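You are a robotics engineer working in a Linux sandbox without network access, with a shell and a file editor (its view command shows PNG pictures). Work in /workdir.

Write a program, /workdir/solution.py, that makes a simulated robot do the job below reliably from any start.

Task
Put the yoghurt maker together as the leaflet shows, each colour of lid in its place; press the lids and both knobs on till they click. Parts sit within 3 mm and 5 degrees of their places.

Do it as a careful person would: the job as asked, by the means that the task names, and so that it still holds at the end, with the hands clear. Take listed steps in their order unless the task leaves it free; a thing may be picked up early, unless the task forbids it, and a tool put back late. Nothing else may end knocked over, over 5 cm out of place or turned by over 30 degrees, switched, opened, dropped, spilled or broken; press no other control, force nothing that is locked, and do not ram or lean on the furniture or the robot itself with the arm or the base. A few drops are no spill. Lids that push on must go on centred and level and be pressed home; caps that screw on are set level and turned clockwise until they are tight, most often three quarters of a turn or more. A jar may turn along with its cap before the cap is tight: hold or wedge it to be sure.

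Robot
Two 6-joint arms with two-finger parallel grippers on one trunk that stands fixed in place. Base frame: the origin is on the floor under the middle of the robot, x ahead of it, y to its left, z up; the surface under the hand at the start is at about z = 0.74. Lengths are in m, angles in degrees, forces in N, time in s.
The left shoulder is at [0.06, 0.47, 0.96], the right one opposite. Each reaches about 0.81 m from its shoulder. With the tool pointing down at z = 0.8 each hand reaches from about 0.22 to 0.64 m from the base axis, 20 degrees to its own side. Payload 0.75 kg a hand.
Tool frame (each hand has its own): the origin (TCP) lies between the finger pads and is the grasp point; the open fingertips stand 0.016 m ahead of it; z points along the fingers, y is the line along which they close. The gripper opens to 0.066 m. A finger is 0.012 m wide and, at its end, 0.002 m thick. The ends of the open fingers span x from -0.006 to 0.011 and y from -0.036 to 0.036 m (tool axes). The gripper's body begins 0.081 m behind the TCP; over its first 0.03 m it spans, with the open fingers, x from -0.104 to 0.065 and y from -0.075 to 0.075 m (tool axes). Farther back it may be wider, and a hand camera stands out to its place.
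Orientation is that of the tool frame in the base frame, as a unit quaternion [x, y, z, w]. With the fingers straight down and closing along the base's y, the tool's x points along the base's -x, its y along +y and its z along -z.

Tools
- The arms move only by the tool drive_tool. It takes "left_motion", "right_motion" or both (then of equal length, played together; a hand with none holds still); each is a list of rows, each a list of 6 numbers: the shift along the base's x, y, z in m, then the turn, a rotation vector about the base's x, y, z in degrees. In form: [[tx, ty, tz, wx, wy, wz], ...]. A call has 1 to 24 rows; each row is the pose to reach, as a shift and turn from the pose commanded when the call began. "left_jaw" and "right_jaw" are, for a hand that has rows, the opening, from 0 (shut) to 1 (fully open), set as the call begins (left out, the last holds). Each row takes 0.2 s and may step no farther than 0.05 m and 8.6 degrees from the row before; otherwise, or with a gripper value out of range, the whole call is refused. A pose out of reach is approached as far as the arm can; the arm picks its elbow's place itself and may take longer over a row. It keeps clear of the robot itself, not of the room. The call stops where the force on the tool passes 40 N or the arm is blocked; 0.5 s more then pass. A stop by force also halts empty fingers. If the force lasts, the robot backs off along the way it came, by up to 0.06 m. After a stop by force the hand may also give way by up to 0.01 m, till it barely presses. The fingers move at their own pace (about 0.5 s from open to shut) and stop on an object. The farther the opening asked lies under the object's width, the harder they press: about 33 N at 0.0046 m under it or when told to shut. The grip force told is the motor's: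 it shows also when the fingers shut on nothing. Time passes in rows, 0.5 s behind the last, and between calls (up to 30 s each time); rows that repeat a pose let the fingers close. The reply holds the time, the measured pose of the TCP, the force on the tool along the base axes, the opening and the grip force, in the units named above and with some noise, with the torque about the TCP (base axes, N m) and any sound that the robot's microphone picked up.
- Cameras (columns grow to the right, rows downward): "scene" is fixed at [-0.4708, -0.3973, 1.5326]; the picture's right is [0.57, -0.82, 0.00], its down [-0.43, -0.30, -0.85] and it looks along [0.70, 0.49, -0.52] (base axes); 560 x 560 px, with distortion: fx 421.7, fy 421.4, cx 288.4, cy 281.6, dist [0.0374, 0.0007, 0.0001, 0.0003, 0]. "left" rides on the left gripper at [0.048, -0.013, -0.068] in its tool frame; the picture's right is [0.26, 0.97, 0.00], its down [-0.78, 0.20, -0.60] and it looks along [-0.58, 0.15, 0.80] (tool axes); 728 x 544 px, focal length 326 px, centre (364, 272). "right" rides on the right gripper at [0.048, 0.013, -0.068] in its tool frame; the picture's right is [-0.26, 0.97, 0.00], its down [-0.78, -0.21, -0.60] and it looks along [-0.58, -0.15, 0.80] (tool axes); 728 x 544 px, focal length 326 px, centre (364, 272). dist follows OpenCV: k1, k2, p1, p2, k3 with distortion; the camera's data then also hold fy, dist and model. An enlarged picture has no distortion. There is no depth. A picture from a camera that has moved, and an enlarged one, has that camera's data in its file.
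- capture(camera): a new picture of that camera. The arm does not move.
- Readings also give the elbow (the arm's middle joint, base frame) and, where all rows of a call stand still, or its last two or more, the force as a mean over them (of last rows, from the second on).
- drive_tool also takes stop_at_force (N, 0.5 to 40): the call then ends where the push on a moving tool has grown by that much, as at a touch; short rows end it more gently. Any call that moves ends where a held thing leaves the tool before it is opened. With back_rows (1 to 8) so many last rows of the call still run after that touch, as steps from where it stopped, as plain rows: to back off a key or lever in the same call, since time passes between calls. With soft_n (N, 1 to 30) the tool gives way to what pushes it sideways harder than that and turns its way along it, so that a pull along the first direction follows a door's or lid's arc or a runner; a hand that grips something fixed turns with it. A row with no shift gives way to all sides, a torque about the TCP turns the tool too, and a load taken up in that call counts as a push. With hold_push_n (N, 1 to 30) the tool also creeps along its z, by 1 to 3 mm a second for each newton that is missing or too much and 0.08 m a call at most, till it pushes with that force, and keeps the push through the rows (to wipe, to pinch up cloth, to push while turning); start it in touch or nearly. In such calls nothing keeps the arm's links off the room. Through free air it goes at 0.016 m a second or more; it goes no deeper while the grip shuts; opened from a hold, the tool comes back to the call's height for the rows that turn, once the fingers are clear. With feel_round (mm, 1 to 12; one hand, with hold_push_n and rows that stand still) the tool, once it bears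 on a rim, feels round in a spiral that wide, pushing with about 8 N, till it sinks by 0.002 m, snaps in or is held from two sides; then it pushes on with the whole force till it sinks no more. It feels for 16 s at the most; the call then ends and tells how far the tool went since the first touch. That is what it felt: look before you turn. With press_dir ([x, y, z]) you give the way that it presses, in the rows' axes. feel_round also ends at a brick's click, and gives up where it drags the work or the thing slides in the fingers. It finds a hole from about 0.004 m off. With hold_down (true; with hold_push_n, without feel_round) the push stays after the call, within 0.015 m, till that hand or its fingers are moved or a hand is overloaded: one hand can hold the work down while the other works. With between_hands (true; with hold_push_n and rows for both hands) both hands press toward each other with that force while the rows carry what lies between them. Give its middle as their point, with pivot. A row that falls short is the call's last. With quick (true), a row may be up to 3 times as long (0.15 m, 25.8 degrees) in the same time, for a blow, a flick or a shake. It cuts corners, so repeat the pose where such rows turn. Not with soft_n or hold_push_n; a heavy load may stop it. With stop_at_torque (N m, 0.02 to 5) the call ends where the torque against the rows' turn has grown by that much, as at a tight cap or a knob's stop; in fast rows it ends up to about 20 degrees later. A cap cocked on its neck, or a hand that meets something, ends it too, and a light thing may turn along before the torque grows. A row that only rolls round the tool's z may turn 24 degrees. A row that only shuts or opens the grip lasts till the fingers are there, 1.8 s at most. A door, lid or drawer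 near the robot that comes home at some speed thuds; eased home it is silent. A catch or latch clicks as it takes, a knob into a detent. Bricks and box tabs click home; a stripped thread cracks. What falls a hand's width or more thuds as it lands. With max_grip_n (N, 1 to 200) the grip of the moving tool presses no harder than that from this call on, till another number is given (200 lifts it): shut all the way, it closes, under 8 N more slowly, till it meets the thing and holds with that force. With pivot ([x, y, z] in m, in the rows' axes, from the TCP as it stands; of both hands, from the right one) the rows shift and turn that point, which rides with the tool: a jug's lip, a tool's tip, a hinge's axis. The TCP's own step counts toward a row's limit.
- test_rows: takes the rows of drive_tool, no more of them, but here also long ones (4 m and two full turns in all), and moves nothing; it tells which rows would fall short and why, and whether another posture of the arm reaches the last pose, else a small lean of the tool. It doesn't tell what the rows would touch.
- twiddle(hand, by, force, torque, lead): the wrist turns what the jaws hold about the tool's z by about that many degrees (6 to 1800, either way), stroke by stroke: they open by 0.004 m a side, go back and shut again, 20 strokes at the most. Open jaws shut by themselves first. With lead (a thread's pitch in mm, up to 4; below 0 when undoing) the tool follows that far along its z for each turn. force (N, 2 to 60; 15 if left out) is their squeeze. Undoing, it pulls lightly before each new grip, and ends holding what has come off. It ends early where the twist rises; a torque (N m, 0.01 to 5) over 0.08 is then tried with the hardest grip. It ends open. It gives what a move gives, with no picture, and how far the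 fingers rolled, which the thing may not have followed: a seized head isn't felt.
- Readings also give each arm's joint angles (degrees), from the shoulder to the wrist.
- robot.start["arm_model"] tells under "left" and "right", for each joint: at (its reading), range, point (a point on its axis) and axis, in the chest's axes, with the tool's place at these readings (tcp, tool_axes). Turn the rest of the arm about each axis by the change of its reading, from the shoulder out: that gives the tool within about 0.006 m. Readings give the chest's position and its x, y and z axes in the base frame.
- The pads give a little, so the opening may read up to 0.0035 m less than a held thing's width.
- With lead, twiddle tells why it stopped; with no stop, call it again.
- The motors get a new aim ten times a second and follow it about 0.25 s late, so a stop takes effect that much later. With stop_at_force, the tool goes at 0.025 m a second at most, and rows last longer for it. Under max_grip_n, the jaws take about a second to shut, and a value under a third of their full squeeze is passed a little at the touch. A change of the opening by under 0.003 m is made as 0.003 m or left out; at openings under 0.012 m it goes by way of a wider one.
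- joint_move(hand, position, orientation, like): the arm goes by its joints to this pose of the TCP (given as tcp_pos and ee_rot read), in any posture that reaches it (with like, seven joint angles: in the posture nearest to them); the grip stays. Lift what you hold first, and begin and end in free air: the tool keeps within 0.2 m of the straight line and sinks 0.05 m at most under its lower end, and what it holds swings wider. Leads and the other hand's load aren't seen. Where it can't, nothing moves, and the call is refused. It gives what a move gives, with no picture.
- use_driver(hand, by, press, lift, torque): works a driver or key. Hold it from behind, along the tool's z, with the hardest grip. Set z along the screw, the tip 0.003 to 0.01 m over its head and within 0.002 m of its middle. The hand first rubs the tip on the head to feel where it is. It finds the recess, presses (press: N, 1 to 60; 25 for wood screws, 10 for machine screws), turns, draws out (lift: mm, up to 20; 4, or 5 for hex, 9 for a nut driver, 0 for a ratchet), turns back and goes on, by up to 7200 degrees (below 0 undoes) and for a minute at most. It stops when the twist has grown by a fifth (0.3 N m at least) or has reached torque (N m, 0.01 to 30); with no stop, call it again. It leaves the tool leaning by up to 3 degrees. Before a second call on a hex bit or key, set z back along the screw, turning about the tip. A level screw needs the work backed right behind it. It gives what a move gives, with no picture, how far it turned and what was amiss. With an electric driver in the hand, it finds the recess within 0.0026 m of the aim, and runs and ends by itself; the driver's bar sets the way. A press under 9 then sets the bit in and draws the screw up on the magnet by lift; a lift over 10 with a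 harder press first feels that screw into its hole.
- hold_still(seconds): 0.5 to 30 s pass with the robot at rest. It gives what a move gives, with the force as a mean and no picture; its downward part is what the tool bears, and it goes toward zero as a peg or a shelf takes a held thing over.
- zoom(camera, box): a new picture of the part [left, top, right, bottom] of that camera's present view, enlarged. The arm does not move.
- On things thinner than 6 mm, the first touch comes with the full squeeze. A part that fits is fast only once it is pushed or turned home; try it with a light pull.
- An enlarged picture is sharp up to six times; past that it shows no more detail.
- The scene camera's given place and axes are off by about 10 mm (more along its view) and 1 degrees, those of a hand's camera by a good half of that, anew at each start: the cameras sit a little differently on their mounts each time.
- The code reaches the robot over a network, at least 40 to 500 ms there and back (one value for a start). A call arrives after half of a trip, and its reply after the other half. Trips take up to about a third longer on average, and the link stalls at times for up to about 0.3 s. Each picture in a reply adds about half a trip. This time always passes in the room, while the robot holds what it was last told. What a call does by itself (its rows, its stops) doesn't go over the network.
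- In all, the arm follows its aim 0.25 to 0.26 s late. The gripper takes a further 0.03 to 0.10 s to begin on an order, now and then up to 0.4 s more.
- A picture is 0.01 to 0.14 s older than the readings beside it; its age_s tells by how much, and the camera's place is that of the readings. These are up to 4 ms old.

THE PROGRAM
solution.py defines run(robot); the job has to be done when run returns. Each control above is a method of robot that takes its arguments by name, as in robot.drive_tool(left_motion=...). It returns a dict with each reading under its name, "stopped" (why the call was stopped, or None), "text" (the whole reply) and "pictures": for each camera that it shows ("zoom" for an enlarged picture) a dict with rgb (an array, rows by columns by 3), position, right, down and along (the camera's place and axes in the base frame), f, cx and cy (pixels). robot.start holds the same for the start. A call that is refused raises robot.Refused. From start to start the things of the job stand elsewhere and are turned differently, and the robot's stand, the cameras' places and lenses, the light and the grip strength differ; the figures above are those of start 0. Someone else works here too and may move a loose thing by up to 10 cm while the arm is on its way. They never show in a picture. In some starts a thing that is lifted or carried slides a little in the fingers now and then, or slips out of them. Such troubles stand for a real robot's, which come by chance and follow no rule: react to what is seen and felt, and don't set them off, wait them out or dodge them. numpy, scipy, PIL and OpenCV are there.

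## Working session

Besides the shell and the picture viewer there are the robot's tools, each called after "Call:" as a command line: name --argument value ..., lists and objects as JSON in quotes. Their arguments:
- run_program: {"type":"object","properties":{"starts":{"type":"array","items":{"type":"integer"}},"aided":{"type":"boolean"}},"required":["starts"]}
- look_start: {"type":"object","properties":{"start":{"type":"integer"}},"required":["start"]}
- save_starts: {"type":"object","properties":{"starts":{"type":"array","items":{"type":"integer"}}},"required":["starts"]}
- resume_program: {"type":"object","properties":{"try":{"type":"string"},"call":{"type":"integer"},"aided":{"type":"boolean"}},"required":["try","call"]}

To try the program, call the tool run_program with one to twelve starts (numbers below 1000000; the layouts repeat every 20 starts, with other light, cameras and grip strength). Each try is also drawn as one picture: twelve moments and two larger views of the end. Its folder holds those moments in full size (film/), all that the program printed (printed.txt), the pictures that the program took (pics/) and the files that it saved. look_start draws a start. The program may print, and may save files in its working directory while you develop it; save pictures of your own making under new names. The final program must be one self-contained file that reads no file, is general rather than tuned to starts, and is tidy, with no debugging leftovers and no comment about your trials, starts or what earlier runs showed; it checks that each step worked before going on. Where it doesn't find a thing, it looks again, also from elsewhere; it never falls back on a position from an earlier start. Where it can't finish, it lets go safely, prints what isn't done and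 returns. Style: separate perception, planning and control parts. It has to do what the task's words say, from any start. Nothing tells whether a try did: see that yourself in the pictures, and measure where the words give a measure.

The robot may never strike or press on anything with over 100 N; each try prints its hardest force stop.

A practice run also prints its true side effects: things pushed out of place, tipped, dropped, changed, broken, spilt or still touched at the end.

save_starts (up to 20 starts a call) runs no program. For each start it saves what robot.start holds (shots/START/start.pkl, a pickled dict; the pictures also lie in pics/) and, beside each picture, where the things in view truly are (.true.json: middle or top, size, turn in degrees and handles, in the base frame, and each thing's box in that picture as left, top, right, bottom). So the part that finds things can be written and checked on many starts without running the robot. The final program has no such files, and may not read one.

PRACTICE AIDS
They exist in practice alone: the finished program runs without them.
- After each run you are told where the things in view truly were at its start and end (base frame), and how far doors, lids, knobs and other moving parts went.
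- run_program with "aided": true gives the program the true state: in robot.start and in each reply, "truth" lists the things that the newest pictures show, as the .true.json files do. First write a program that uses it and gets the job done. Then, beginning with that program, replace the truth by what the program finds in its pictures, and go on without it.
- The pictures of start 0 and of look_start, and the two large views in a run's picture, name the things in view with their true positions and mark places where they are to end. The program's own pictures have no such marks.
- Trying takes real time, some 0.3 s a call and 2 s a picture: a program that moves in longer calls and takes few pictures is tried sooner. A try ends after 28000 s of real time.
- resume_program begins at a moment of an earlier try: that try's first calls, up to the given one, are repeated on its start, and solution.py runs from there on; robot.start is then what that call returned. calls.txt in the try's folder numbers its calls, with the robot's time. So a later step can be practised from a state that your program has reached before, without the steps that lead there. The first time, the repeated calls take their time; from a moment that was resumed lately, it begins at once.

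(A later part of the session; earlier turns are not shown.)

```bash
cd /workdir; cat src/33_find_parts.py src/35_calibration.py src/40_world.py
```

```text
# ---------------------------------------------------------------------------
# Perception: the loose parts and the bare table.
# ---------------------------------------------------------------------------


@dataclass(eq=False)
class Part:
    kind: Kind
    pose: np.ndarray
    colour: str

    @property
    def foot(self):
        return self.pose[:3, 3]


def tint_of(lab):
    return lab[..., 1:] / (lab[..., :1] + 16)


def colour_of(view, kind, pose, screens=()):
    """Which of its kind's colours the part at this pose shows; None if it shows none of them."""
    if kind is DOME:
        return kind.colours[0]
    around = np.array([level(angle) for angle in np.arange(0, 360, 15) * DEG])
    bands = ([(1, 0.5), (1, 0.7), (0.83, 1)] if kind is JAR else [(0.3, 1), (0.6, 1)])
    local = np.vstack([r * kind.radius * around + z * kind.height * UP for r, z in bands])
    points = carry(pose, local)
    seen = view.shows(view.project(points))
    for shape, place in [(kind.shape, pose), *screens]:
        back = inverse(place)
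        seen &= ~shape.hides(carry(back, view.eye), carry(back, points), -0.5 * MM)
    if seen.sum() < 6:
        return None
    tint = np.median(tint_of(view.look_up(view.lab, view.project(points[seen]))), axis=0)
    gaps = {name: length(tint - known) for name, known in TINTS.items()}
    best = min(kind.colours, key=gaps.get)
    return best if gaps[best] <= min(gaps.values()) else None


def fit_standing(view, kind, foot, doubt, screens=(), tries=1):
    """Fit of a part that stands upright within about `doubt` of this foot."""
    twists = freedom(foot, foot, [doubt, doubt, 3.5 * MM])
    return EdgeFitter(view, kind.shape, standing(foot), twists, screens, spacing=4).fit(tries, 120)


def part_at(views, kind, foot):
    """How well the pictures bear out a part near this foot, and the part."""
    sightings = []
    for view in views:
        if view.shows(view.project(foot + kind.height * UP)):
            fit = fit_standing(view, kind, foot, 2.5 * MM)
            if fit.good(0.45, 20):
                sightings.append((fit, colour_of(view, kind, fit.pose)))
    colours = [colour for _, colour in sightings]
    colour = max(colours, key=colours.count, default=None)
    if colour is None:
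        return 0, None
    fits = [fit for fit, seen in sightings if seen == colour]
    weights = [np.linalg.inv(4 * fit.spread[:3, :3] + MM ** 2 * np.eye(3)) for fit in fits]
    foot = np.linalg.solve(sum(weights), sum(w @ f.pose[:3, 3] for w, f in zip(weights, fits)))
    worth = max(fit.support * fit.matched / (fit.matched + 5) for fit in fits)
    return worth, Part(kind, standing(foot), colour)


def find_parts(views, wanted, is_free):
    """The parts standing in the pictures; `wanted` lists the kind and colour of each that is
    sought, and `is_free` tells whether a point of the table may hold one."""
    candidates = []
    for kind in dict.fromkeys(kind for kind, _ in wanted):
        count = sum(sought is kind for sought, _ in wanted) + 4
        feet = [foot for foot in ring_centres(views, kind.rim, TRAY - 2 * MM, 30) if is_free(foot)]
        candidates += [part_at(views, kind, foot) for foot in feet[:count]]
    wanted, parts = list(wanted), []
    for worth, part in sorted(candidates, key=lambda candidate: -candidate[0]):
        if worth > 0.45 and (part.kind, part.colour) in wanted and all(
                length(flat(part.foot - other.foot)) > 0.8 * (part.kind.radius + other.kind.radius)
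                for other in parts):
            dbg('part',part.kind.name,part.colour,part.foot/MM,worth)
            wanted.remove((part.kind, part.colour))
            parts.append(part)
    return parts


def bare_spots(views, base, feet, radius=0.033):
    """Points of the table between the things at `feet` that show nothing but the table."""
    planes = [Overhead(view, TABLE) for view in views]
    grid = Overhead.GRID
    beside = np.abs(np.linalg.norm(grid - base[:2, 3], axis=2) - BASE_RADIUS - 0.03) < 0.015
    table = np.median(np.vstack([tint_of(plane.lab)[beside & plane.seen] for plane in planes]), 0)
    bare = np.any([plane.seen & (np.linalg.norm(tint_of(plane.lab) - table, axis=2) < 0.12)
                   for plane in planes], axis=0)
    room = cv2.distanceTransform(bare.astype(np.uint8), cv2.DIST_L2, 5) * Overhead.CELL
    outline = cv2.convexHull(np.array([foot[:2] for foot in feet], np.float32))
    return [np.r_[point, TABLE] for point in grid[::10, ::10][room[::10, ::10] > radius]
            if cv2.pointPolygonTest(outline, point.tolist(), True) > -0.03]


# ---------------------------------------------------------------------------
# Perception: learning the arms' errors from pictures of the base.
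# ---------------------------------------------------------------------------


def whitening(spread, shift, angle):
    """Matrix that scales a pose's error to standard deviations, given a floor to its spread."""
    floor = np.diag(np.repeat([shift, angle], 3) ** 2)
    return np.linalg.inv(np.linalg.cholesky(spread + floor))


class Calibration:
    """Joint estimate of both arms' errors and of the places where the base has stood."""

    LIKELY_STAND = np.array([0.1, 0.1, 0.3 * MM, 30 * DEG])

    def __init__(self, models):
        self.models = list(models)
        self.stands = []
        self.sightings = []
        self.lenses = {}
        self.values = np.zeros(len(self.models) * len(ArmModel.LIKELY))
        self.spread = np.eye(len(self.values))

    def apply(self, values):
        """Sets the models' errors; gives the base's pose at each stand."""
        errors, moves = np.split(values, [len(self.models) * len(ArmModel.LIKELY)])
        for model, error in zip(self.models, errors.reshape(len(self.models), -1)):
            model.errors = error * ArmModel.LIKELY
        return [twisted(stand, np.r_[move[:3], 0, 0, move[3]], stand[:3, 3])
                for stand, move in zip(self.stands, moves.reshape(-1, 4) * self.LIKELY_STAND)]

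    def base(self):
        return self.apply(self.values)[-1]

    def misses(self, values):
        stands, misses = self.apply(values), [values]
        for model, joints, seen, stand, scale in self.sightings:
            miss = scale @ difference(model.camera(joints) @ seen, stands[stand])
            misses.append(miss / (1 + (miss @ miss / 30) ** 2) ** 0.2)
        for model, (lens, scale) in self.lenses.items():
            misses.append(scale @ difference(model.lens() @ inverse(lens), np.eye(4)))
        return np.concatenate(misses)

    def solve(self):
        result = least_squares(self.misses, self.values, method="lm")
        self.values = result.x
        self.spread = np.linalg.inv(result.jac.T @ result.jac)
        self.apply(self.values)

    def add_fingers(self, model, lens, fit):
        self.lenses[model] = (lens, whitening(4 * fit.spread, 0.3 * MM, 0.4 * DEG))
        self.solve()

    def add_stand(self, pose):
        self.stands.append(standing(np.r_[pose[:2, 3], TABLE], bearing(pose[:3, 0])))
        self.values = np.r_[self.values, np.zeros(4)]

    def turn_base(self, angle):
        """Takes the base to face another way, in which its bowl looks the same."""
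        change = standing(0, angle)
        self.stands = [stand @ change for stand in self.stands]
        self.sightings = [(model, joints, seen @ change, stand, scale)
                          for model, joints, seen, stand, scale in self.sightings]

    def add_sighting(self, model, joints, view, fit):
        self.sightings.append((model, joints, inverse(view.camera) @ fit.pose, len(self.stands) - 1,
                               whitening(4 * fit.spread, 0.3 * MM, 0.1 * DEG)))
        self.solve()

    def doubts(self, model, joints):
        """Twists, one standard deviation each, by which the base may seem out of place in a
        picture taken with these joint angles."""
        base, camera = self.base(), model.camera(joints)
        twists = []
        for step in np.linalg.cholesky(self.spread).T * 0.01:
            other = self.apply(self.values + step)[-1]
            twists.append(difference(camera @ inverse(model.camera(joints)) @ other, base) * 100)
        self.apply(self.values)
        return np.transpose(twists)


# ---------------------------------------------------------------------------
# Planning: what is known of the table, and how a hand keeps clear of it.
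# ---------------------------------------------------------------------------

STAND_FRONT, STAND_TOP = 0.19, 0.84     # the robot's own stand, which overlooks the table


@dataclass(eq=False)
class Seat:
    """A place in the finished maker, in the base's frame."""

    name: str
    kind: Kind
    place: np.ndarray
    colour: str
    filled: bool = False


class World:
    """The base, the leaflet, the loose parts, and the seats with what is fitted in them."""

    def __init__(self):
        self.base = None
        self.leaflet = None
        self.loose = []
        self.spots = []
        self.timer = Seat("timer knob", TIMER_KNOB, SHAFT, "black")
        self.jars = [Seat(f"jar {k + 1}", JAR, socket, "terracotta")
                     for k, socket in enumerate(SOCKETS)]
        self.lids = [Seat(f"{colour} lid on jar {k + 1}", LID, socket + JAR_SHOULDER * UP, colour)
                     for k, (socket, colour) in enumerate(zip(SOCKETS, LID_COLOURS))]
        self.dome = Seat("dome", DOME, DOME_SEAT, "clear")
        self.handle = Seat("dome knob", DOME_KNOB, DOME_SEAT + DOME_TOP * UP, "green")
        self.steps = [[self.timer], self.jars, self.lids, [self.dome], [self.handle]]
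        self.seats = [seat for step in self.steps for seat in step]

    def foot_of(self, seat):
        return carry(self.base, seat.place)

    def wanted(self):
        """Kind and colour of each part that is not fitted yet."""
        return [(seat.kind, seat.colour) for seat in self.seats if not seat.filled]

    def maker(self, without=None):
        """Shape of the base with what is fitted to it."""
        fitted = [seat for seat in self.seats if seat.filled and seat is not without]
        return sum((seat.kind.shape.at(seat.place) for seat in fitted), EMPTY_BASE)

    def screens(self, without=None):
        """Shapes and poses of the things that may hide a part."""
        return ([(part.kind.shape, part.pose) for part in self.loose if part is not without]
                + [(self.maker(without), self.base)])

    def drums(self, without=None):
        """Upright cylinders round everything but one part or seat: x, y, radius and top."""
        bodies = [(part.foot, part.kind) for part in self.loose if part is not without]
        bodies += [(self.foot_of(seat), seat.kind) for seat in self.seats
                   if seat.filled and seat is not without]
        drums = [(*foot[:2], kind.radius, foot[2] + (DOME_TOP if kind is DOME else kind.height))
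                 for foot, kind in bodies]
        if self.base is not None:
            drums.append((*self.base[:2, 3], BASE_RADIUS, TABLE + DOME_SEAT[2]))
            drums.append((*self.base[:2, 3], LIP[0] + 1 * MM, TABLE + LIP[1]))
            for side in (-1, 1):
                corner = carry(self.base, SHAFT + [0, side * 22 * MM, 0])
                drums.append((*corner[:2], 32 * MM, corner[2]))
        return np.reshape(drums, (-1, 4))

    def clearance(self, points, without=None):
        """Distance of each point from the nearest thing in the room, the table aside."""
        gaps = np.hypot(np.maximum(points[..., 0] - STAND_FRONT, 0),
                        np.maximum(points[..., 2] - STAND_TOP, 0))
        for x, y, radius, top in self.drums(without):
            beside = np.hypot(points[..., 0] - x, points[..., 1] - y) - radius
            gaps = np.minimum(gaps, np.hypot(np.maximum(beside, 0),
                                             np.maximum(points[..., 2] - top, 0)))
        if self.leaflet is not None:
            up, left, out = np.moveaxis(carry(inverse(self.leaflet), points), -1, 0)
            beyond = [up - LEAFLET_SIZE[0], np.abs(left) - LEAFLET_SIZE[1] / 2, out]
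            gaps = np.minimum(gaps, np.linalg.norm(np.maximum(beyond, 0), axis=0))
        return gaps

    def hand_gaps(self, poses, opening, without=None):
        """The clearance of each point of a hand at each of a stack of poses."""
        local = hand_points(opening)
        points = local @ np.swapaxes(poses[..., :3, :3], -1, -2) + poses[..., None, :3, 3]
        over_table = np.where(local[:, 2] < -20 * MM, np.maximum(points[..., 2] - TRAY, 0), np.inf)
        return np.minimum(self.clearance(points, without), over_table)

    def is_free(self, point):
        """Whether a point of the table lies outside the maker and in front of the leaflet."""
        if length(flat(point - self.base[:3, 3])) < BASE_RADIUS + 0.01:
            return False
        up, left, out = carry(inverse(self.leaflet), point)
        return out > 0 or abs(left) > LEAFLET_SIZE[1] / 2

    def travel_height(self):
        """The height at which things pass over all that stands on the table."""
        return max(self.drums()[:, 3].max(initial=0), TRAY + JAR.height) + 0.02
```

```bash
cd /workdir; cat src/45_plan.py src/70_survey.py; cat dev/build.sh dev/harness.py dev/resume.sh; cat w/core.py
```

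```text
# ---------------------------------------------------------------------------
# Planning: where to look from, and how to come at a part or a seat.
# ---------------------------------------------------------------------------

SIGHT = unit(np.array([-0.3, 0, 0.95]))     # the camera's freest line of sight, in tool axes
TILTS = np.arange(0, 49, 4) * DEG
SWINGS = np.arange(-84, 85, 12) * DEG
RELAY_COST = 1.0


def viewpoint(model, world, target, distance, swing=0.0, slant=20 * DEG, roll=0.0):
    """A pose from which the camera sees the target, as near as can be to the one described: the
    line of sight slants from the vertical, and swings from the arm's own heading."""
    changes = np.array([(farther, lower) for farther in np.arange(0, 0.2, 0.02)
                        for lower in np.arange(-20, 45, 5) * DEG])
    changes = changes[np.argsort(np.hypot(changes[:, 0] / 0.1, changes[:, 1] / (20 * DEG)))]
    poses = []
    for farther, lower in changes:
        rotation = (tool_rotation(model.heading_to(target) + swing, slant + lower - 18 * DEG)
                    @ turn(roll * SIGHT))
        reach = model.lens()[:3, 3] + (distance + farther) * SIGHT
        poses.append(pose_of(target - rotation @ reach, rotation))
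    poses = np.array(poses)
    good = ((poses[:, 2, 3] > world.travel_height() + 0.045) & model.reaches(poses)
            & (world.hand_gaps(poses, FULL_OPENING).min(-1) > 0.04))
    return poses[good][0] if good.any() else None


def overlook(model, world, above, target, height=0.19):
    """A pose turned like `above`, and no lower, from which the camera sees the target."""
    eye = (above @ model.lens())[:3, 3]
    sight = above[:3, :3] @ SIGHT
    rise = max(target[2] + height * -sight[2] - eye[2], 0)
    shift = target + sight * (eye[2] + rise - target[2]) / sight[2] - eye
    inward = -level(model.heading_to(above[:3, 3]))
    poses = np.array([shifted(above, share * shift + back * inward)
                      for share in (1, 0.7, 0.4, 0) for back in (0, 0.02, 0.04, 0.06)])
    good = model.reaches(poses) & (world.hand_gaps(poses, FULL_OPENING).min(-1) > 0.015)
    return poses[good][0] if good.any() else above


def rest_pose(model):
    """Beside the work, high and out of the other arm's way."""
    shoulder = model.chain.shoulder
    return pose_of([shoulder[0] + 0.26, 0.87 * shoulder[1], TABLE + 0.24],
                   tool_rotation(-np.sign(shoulder[1]) * 15 * DEG, 0))


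def route(model, world, start, goal):
    """The corners of a way over the table to the goal that keeps clear of the leaflet."""
    def drawn_in(pose, by):
        return shifted(pose, -by * level(model.heading_to(pose[:3, 3])))

    def room(corners):
        poses = np.array([between(a, b, share) for a, b in zip([start] + corners, corners)
                          for share in np.linspace(0, 1, 12)])
        return world.hand_gaps(poses, FULL_OPENING).min(-1)

    ways = [[goal]]
    for by in (0.04, 0.08, 0.12, 0.16):
        ways += [[drawn_in(start, by), goal], [drawn_in(goal, by), goal],
                 [drawn_in(start, by), drawn_in(goal, by), goal]]
    enough = min(0.03, 0.8 * room([goal])[[0, -1]].min())
    return next((way for way in ways if room(way).min() >= enough), None) or max(
        ways, key=lambda way: room(way).min())


def grasp_pose(kind, foot, heading, tilt):
    """The tool's pose when it holds an upright part that has its foot here."""
    rotation = tool_rotation(heading, tilt)
    tips = (finger_sections(0)[0, 0] * [1, 0, 1] - PINCH) @ rotation.T
    return pose_of(foot + (kind.tips - tips[:, 2].min()) * UP - rotation @ PINCH, rotation)


def wide_for(kind):
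    """The opening with which the fingers pass a part."""
    return max(kind.width + 12 * MM, 24 * MM)


def backed(poses, rise):
    """The poses drawn back along their fingers until they are higher by this much."""
    return shifted(poses, poses[..., :3, 2] * rise / poses[..., 2:3, 2])


def sighting_rise(kind):
    """How far over its grasp the hand takes a last look at a part."""
    return kind.height - kind.tips + 0.028


class Stances:
    """The best way, for each tilt, in which an arm can hold a part at one place."""

    def __init__(self, model, world, kind, foot, taken=None):
        """`taken` is the part itself, if the hand comes empty to fetch it."""
        heading = model.heading_to(foot)
        poses = np.array([[grasp_pose(kind, foot, heading + swing, tilt) for swing in SWINGS]
                          for tilt in TILTS])
        lift = world.travel_height() - foot[2]
        costs = np.where(model.stretch(poses) < model.REACH[1], (SWINGS / (70 * DEG)) ** 2, np.inf)
        costs[costs < np.inf] += np.where(
            model.reaches(shifted(poses[costs < np.inf], lift * UP)), 0, np.inf)
        rises = np.array([0, 0.5, 1]) * sighting_rise(kind) if taken else [0]
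        gaps = np.min([world.hand_gaps(backed(poses[costs < np.inf], rise), wide_for(kind), taken)
                       for rise in rises], axis=0)
        tight = (np.maximum(1 - gaps / (14 * MM), 0) ** 2).sum(-1)
        costs[costs < np.inf] += np.where(gaps.min(-1, initial=1) > 1.2 * MM, 0.15 * tight, np.inf)
        self.costs = costs.min(1)
        self.poses = poses[np.arange(len(TILTS)), costs.argmin(1)]


@dataclass
class Leg:
    """One carry of a part by one arm: to its seat, or to a spot where it changes hands."""

    cost: float
    model: ArmModel
    part: Part
    take: np.ndarray
    leave: np.ndarray
    spot: np.ndarray = None


def best_leg(model, part, taking, leaving, spot=None):
    tilting = (TILTS / (25 * DEG)) ** 2 * (1 if spot is None else 0.4)
    costs = taking.costs + leaving.costs + tilting
    best = np.argmin(costs)
    return Leg(costs[best], model, part, taking.poses[best], leaving.poses[best], spot)


def relay_spots(models, world, kind, count=5):
    """Free spots, apart from each other, that lie well for both arms."""
    drums = world.drums()

    def worth(spot):
        room = (np.linalg.norm(drums[:, :2] - spot[:2], axis=1) - drums[:, 2]).min() - kind.radius
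        far = max(length(flat(spot - model.chain.shoulder)) for model in models)
        return min(room, 0.035) - max(far, 0.55) if room > 0.015 else -np.inf

    chosen = []
    for spot in sorted(world.spots, key=worth, reverse=True):
        if len(chosen) < count and worth(spot) > -np.inf and all(
                length(spot - other) > 0.028 for other in chosen):
            chosen.append(spot)
    return chosen


def plan_leg(models, world, seat):
    """The next carry toward filling the seat, or None if no part can be brought there."""
    kind = seat.kind
    parts = [part for part in world.loose if (part.kind, part.colour) == (kind, seat.colour)]
    fitting = {model: Stances(model, world, kind, world.foot_of(seat)) for model in models}
    taking = {(model, part): Stances(model, world, kind, part.foot, part)
              for model in models for part in parts}
    legs = [best_leg(model, part, stances, fitting[model])
            for (model, part), stances in taking.items()]
    if kind is not DOME and min((leg.cost for leg in legs), default=0) > RELAY_COST:
        for spot in relay_spots(models, world, kind):
            relayed = Part(kind, standing(spot), seat.colour)
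            there = {model: Stances(model, world, kind, spot, relayed) for model in models}
            onward = min(best_leg(model, relayed, there[model], fitting[model]).cost
                         for model in models)
            for (model, part), stances in taking.items():
                legs.append(best_leg(model, part, stances, there[model], spot))
                legs[-1].cost += onward + RELAY_COST
    return min((leg for leg in legs if leg.cost < np.inf), key=lambda leg: leg.cost, default=None)


def next_seat(models, world, seats):
    """Of these seats the one farthest from the arms, since the hand leans over the nearer ones."""
    return max(seats, key=lambda seat: min(length(flat(world.foot_of(seat) - model.chain.shoulder))
                                           for model in models))


# ---------------------------------------------------------------------------
# Control: looking round.
# ---------------------------------------------------------------------------


class Failure(Exception):
    """A step that cannot be done."""


class Surveyor:
    """Moves the hands' cameras about to learn the arms' errors and where things are."""

    # Distance, swing, slant and roll of the views of the base from which an arm is calibrated.
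    TOUR = [(0.28, 0, 25, 0), (0.24, 25, 35, -15), (0.20, 20, 15, 20), (0.18, 0, 5, 0),
            (0.20, -25, 20, -15), (0.22, -20, 45, 20), (0.20, 5, 48, -5), (0.17, 0, 28, 0)]
    # The points of the table at which each camera is aimed to see all that its arm can reach.
    AIMS = {"left": [(0.46, 0.08), (0.34, 0.16), (0.42, 0.34), (0.56, 0.30)],
            "right": [(0.33, -0.08), (0.48, -0.12), (0.62, -0.18), (0.66, -0.33), (0.48, -0.29),
                      (0.33, -0.26)]}

    def __init__(self, robot, world):
        self.robot, self.world = robot, world
        self.arms = [Arm(robot, side) for side in ("left", "right")]
        self.calibration = Calibration(arm.model for arm in self.arms)
        self.active = None

    def use(self, arm):
        """Gives the table to this arm."""
        if self.active not in (None, arm):
            self.rest(self.active)
        self.active = arm

    def travel(self, arm, goal, *onward, **options):
        """Takes a hand over the table to the goal, and straight on from there."""
        corners = route(arm.model, self.world, arm.pose, goal)
        return arm.move(*corners, *onward, pace=0.042, **options)

    def rest(self, arm):
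        self.travel(arm, rest_pose(arm.model), rest=0)

    def look_at(self, arm, target, distance, *angles):
        """A picture of the target and its joint angles, or None if the arm can't get a view."""
        pose = viewpoint(arm.model, self.world, target, distance, *angles)
        if pose is None:
            return None
        self.use(arm)
        self.travel(arm, pose, rest=2)
        return arm.picture()

    def calibrate(self):
        """Learns both arms' errors from the base, and finds the leaflet."""
        for arm in self.arms:
            self.rest(arm)
            self.learn_fingers(arm)
        shots = [(arm, shot) for arm in self.arms for shot in self.tour(arm)]
        views = [arm.view(*shot) for arm, shot in shots]
        fit = find_leaflet(views, flat(self.world.base[:3, 3]) + [0.16, 0, TABLE])
        dbg('leaflet',fit.support,fit.matched,fit.pose[:3,3]/MM,bearing(fit.pose[:3,0])/DEG)
        if fit.good(0.4, 100):
            self.world.leaflet = fit.pose
        self.find_box()

    def find_box(self):
        """Settles which of the bowl's six like sides bears the control box."""
        for sixth in (0, 0, 1, -1, 2, -2, 3):
            base = self.calibration.base() @ standing(0, sixth * 60 * DEG)
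            for arm in self.arms[::-1]:
                shot = self.look_at(arm, carry(base, SHAFT), 0.18, 0, 30 * DEG)
                if shot and shows_box(arm.view(*shot), base):
                    self.calibration.turn_base(sixth * 60 * DEG)
                    self.world.base = self.calibration.base()
                    return
        raise Failure("the control box was not found")

    def survey(self):
        """Finds the loose parts and the bare spots of the table; looks again from other angles
        while a part is missing."""
        world, views = self.world, []
        for swing, slant, distance in ((0, 20, 0.28), (25, 10, 0.24), (-25, 30, 0.3)):
            for arm in sorted(self.arms, key=lambda arm: arm is not self.active):
                shots = [self.look_at(arm, np.r_[aim, TRAY], distance, swing * DEG, slant * DEG)
                         for aim in self.AIMS[arm.side]]
                views += [arm.view(*shot) for shot in shots if shot]
            world.loose = find_parts(views, world.wanted(), world.is_free)
            if len(world.loose) == len(world.wanted()):
                break
        if not world.spots:
            feet = [part.foot for part in world.loose] + [world.foot_of(world.timer)]
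            world.spots = bare_spots(views, world.base, feet)
            dbg('spots',len(world.spots))

    def learn_fingers(self, arm):
        lens, fit = find_fingers(self.robot.start["pictures"][arm.side], arm.model.mount)
        if not fit.good(0.8) or arm.opening < FULL_OPENING - 1 * MM:
            arm.set_opening(FULL_OPENING)
            lens, fit = find_fingers(arm.picture()[0], arm.model.mount)
        if fit.good(0.7):
            self.calibration.add_fingers(arm.model, lens, fit)
            arm.fingers_known = True

    def tour(self, arm):
        """Looks at the base from all sides; gives the pictures that showed it."""
        shots = []
        for aim in self.AIMS[arm.side] if self.world.base is None else ():
            shot = self.look_at(arm, np.r_[aim, TABLE], 0.32)
            if shot and self.sight_base(arm, *shot):
                shots.append(shot)
                break
        if self.world.base is None:
            raise Failure("the base was not found")
        for distance, *angles in self.TOUR * 2:
            shot = self.look_at(arm, self.world.base[:3, 3] + 0.04 * UP, distance,
                                *np.radians(angles))
            if shot and self.sight_base(arm, *shot):
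                shots.append(shot)
            if len(shots) >= len(self.TOUR):
                break
        if len(shots) < 4:
            raise Failure(f"the {arm.side} camera does not make out the base")
        return shots

    def sight_base(self, arm, picture, joints):
        """Adds a picture of the base to the calibration, and tells whether it showed it."""
        view, calibration, fit = arm.view(picture, joints), self.calibration, None
        if calibration.stands:
            base = calibration.base()
            twists = np.hstack([1.5 * calibration.doubts(arm.model, joints),
                                freedom(view.eye, base[:3, 3], [1 * MM] * 3, [0.3 * DEG] * 3)])
            fit = EdgeFitter(view, EMPTY_BASE, base, twists).fit(3, 500)
            dbg('sight',arm.side,fit.support,fit.matched,fit.strain,difference(fit.pose,base)/np.repeat([MM,DEG],3))
        if fit is None or not fit.good(0.5, 300):
            learnt = sum(sighting[0] is arm.model for sighting in calibration.sightings) > 1
            fit = find_base(view, EMPTY_BASE, (3 * MM, 1 * DEG) if learnt else (10 * MM, 4 * DEG))
            dbg('find_base',fit and (fit.support,fit.matched,fit.pose[:3,3]))
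            if fit is None or not fit.good(0.5, 300):
                return False
            if learnt or not calibration.stands:
                calibration.add_stand(fit.pose)
        calibration.add_sighting(arm.model, joints, view, fit)
        self.world.base = calibration.base()
        self.world.leaflet = pose_of(self.world.base[:3, 3] + [0.11, 0, 0], LEAFLET_LEAN)
        return True


#!/bin/bash
# usage: dev/build.sh [extra files]  -> solution.py with the harness
cd /workdir; cat src/*.py "$@" dev/harness.py > solution.py; python3 -m py_compile solution.py && wc -l solution.py

# ---- development harness (not part of the final program) ----
import pickle as _pickle, time as _time, traceback as _tb
_LOG=[];_FITS=[];_OUT=open('log.txt','w');_STATE=dict(t=0,n=0,truth={},pic=None)
def dbg(*a):
    _OUT.write(f"[{_STATE['n']:4d} {_STATE['t']:6.1f}] "+' '.join(np.array2string(np.asarray(x),precision=2,suppress_small=True,max_line_width=200) if isinstance(x,np.ndarray) else f'{x:.2f}' if isinstance(x,float) else str(x) for x in a)+'\n');_OUT.flush()
class _Spy:
    def __init__(s,robot):
        s._r=robot;s.start=robot.start;s.Refused=robot.Refused;s._rec('start',{},robot.start)
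    def _rec(s,name,k,r):
        q={a:b for a,b in r.items() if a!='pictures'};q['pictures']={}
        for c,p in r.get('pictures',{}).items():
            p['id']=(len(_LOG),c);q['pictures'][c]=dict(p,rgb=cv2.imencode('.png',p['rgb'],[cv2.IMWRITE_PNG_COMPRESSION,1])[1])
        _STATE['n']=len(_LOG);_STATE['t']=r.get('t',_STATE['t']);_LOG.append(dict(name=name,k=k,r=q))
        if 'truth' in r:
            T=r['truth'];_STATE['truth']=T if isinstance(T,list) else T['things']
        if name!='start':
            extra=[l for l in r.get('text','').split('\n') if l and not l.startswith(('t:','left_','right_','chest','left j','right j','head pan'))]
            if name!='capture' and (extra or r.get('stopped')):dbg("   >>",name,[l.replace("the force on the tool changed by as much as was asked; the commanded pose now lies on the row's line, as far along as the tool got","touch") for l in extra])
    def __getattr__(s,name):
        def f(**k):
            r=getattr(s._r,name)(**k);s._rec(name,k,r);return r
        return f
_vinit=View.__init__
def _vi(self,picture,camera):_vinit(self,picture,camera);self.id=picture.get('id')
View.__init__=_vi
_ofit=EdgeFitter.fit
def _fit(self,*a,**k):
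    f=_ofit(self,*a,**k);v=self.view
    _FITS.append(dict(id=v.id,camera=v.camera,covered=np.packbits(v.covered) if not _FITS or _FITS[-1]['id']!=v.id else None,shape=vars(self.shape),expected=self.expected,twists=self.twists,screens=[(vars(a),b) for a,b in self.screens],fit=vars(f),n=_STATE['n']))
    return f
EdgeFitter.fit=_fit
_run=run
def run(robot):
    t0=_time.time()
    try:_run(_Spy(robot))
    except Exception:
        dbg(_tb.format_exc());print(_tb.format_exc()[-1200:])
    finally:
        dbg('real',_time.time()-t0,'cpu',_time.process_time());_pickle.dump((_LOG,_FITS),open('log.pkl','wb'))

# checkpoints: the Assembler's state is pickled before each fill, for resume_program
_ofill=Assembler.fill
def _fill(self,seat):
    import io
    f=io.BytesIO();_dump(self,f);open(f"state_{_STATE['n']}.pkl",'wb').write(f.getvalue())
    return _ofill(self,seat)
def _dump(obj,f):
    class P(_pickle.Pickler):
        def persistent_id(s,o):
            if isinstance(o,_Spy):return 'robot'
            if isinstance(o,Kind):return 'K'+o.name
            if isinstance(o,type) and globals().get(o.__name__) is o and o.__module__==__name__:return 'C'+o.__name__
            if isinstance(o,dict) and 'text' in o:return 'reply'
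    P(f,2).dump(obj)
def _load(path,robot):
    class U(_pickle.Unpickler):
        def persistent_load(s,i):
            if i=='robot':return robot
            if i=='reply':return robot.start
            if i[0]=='C':return globals()[i[1:]]
            return [k for k in globals().values() if isinstance(k,Kind) and k.name==i[1:]][0]
    import io
    return U(io.BytesIO(path)).load()
Assembler.fill=_fill
#!/bin/bash
# usage: dev/resume.sh RUN CALL [extra] -> solution.py that goes on from the saved state (then resume_program try=RUN call=CALL)
cd /workdir; python3 - "$1" "$2" > /tmp/resume.py <<'PY'
import sys,glob,base64
d=glob.glob(f'runs/{sys.argv[1]}*')[0];b=open(f'{d}/state_{sys.argv[2]}.pkl','rb').read()
print(f'''
def run(robot):
    import base64
    A=_load(base64.b64decode({base64.b64encode(b)!r}),robot)
    for arm in A.arms.values():arm.note(robot.start)
    A.work()
''')
PY
dev/build.sh /tmp/resume.py "${@:3}"
import glob,sys,pickle
for _f in sorted(glob.glob('/workdir/src/*.py')):
    exec(compile(open(_f).read(),_f,'exec'))
from mont import mont
np.set_printoptions(precision=2,suppress=True,linewidth=200)
def campose(pic): return pose_of(pic['position'],Rotation.from_matrix(np.column_stack([pic['right'],pic['down'],pic['along']])).as_matrix())
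def dark_mask(v,thr=19):
    m=(v.lab[...,0]<thr).astype(np.uint8)
    m=cv2.morphologyEx(m,cv2.MORPH_OPEN,np.ones((13,13),np.uint8))
    n,l=cv2.connectedComponents(m);keep=set(l[-1])|set(l[:,0])|set(l[:,-1]);keep.discard(0)
    return cv2.dilate(np.isin(l,list(keep)).astype(np.uint8),np.ones((15,15),np.uint8))>0
def draw(v,shape,pose,im=None,col=(0,255,0),screens=()):
    im=v.rgb.copy() if im is None else im
    f=EdgeFitter(v,shape,pose,np.eye(6),screens,spacing=6)
    for u in f.samples(np.zeros(6))[1]: cv2.circle(im,(int(u[0]*16),int(u[1]*16)),12,col,-1,cv2.LINE_AA,4)
    return im
def load(run):
    import os
    d=sorted(glob.glob(f'/workdir/runs/{run}*'))[0] if not os.path.isdir(run) else run
    L,F=pickle.load(open(d+'/log.pkl','rb'));return d,L,F
def getpic(L,id):
    p=L[id[0]]['r']['pictures'][id[1]];return dict(p,rgb=cv2.imdecode(p['rgb'],1),id=id)
def mkview(L,id,camera,covered=None):
    v=View(getpic(L,id),camera);v.id=id
    if covered is not None: v.covered=covered if covered.dtype==bool else np.unpackbits(covered)[:v.height*v.width].reshape(v.height,v.width)>0
    return v
```

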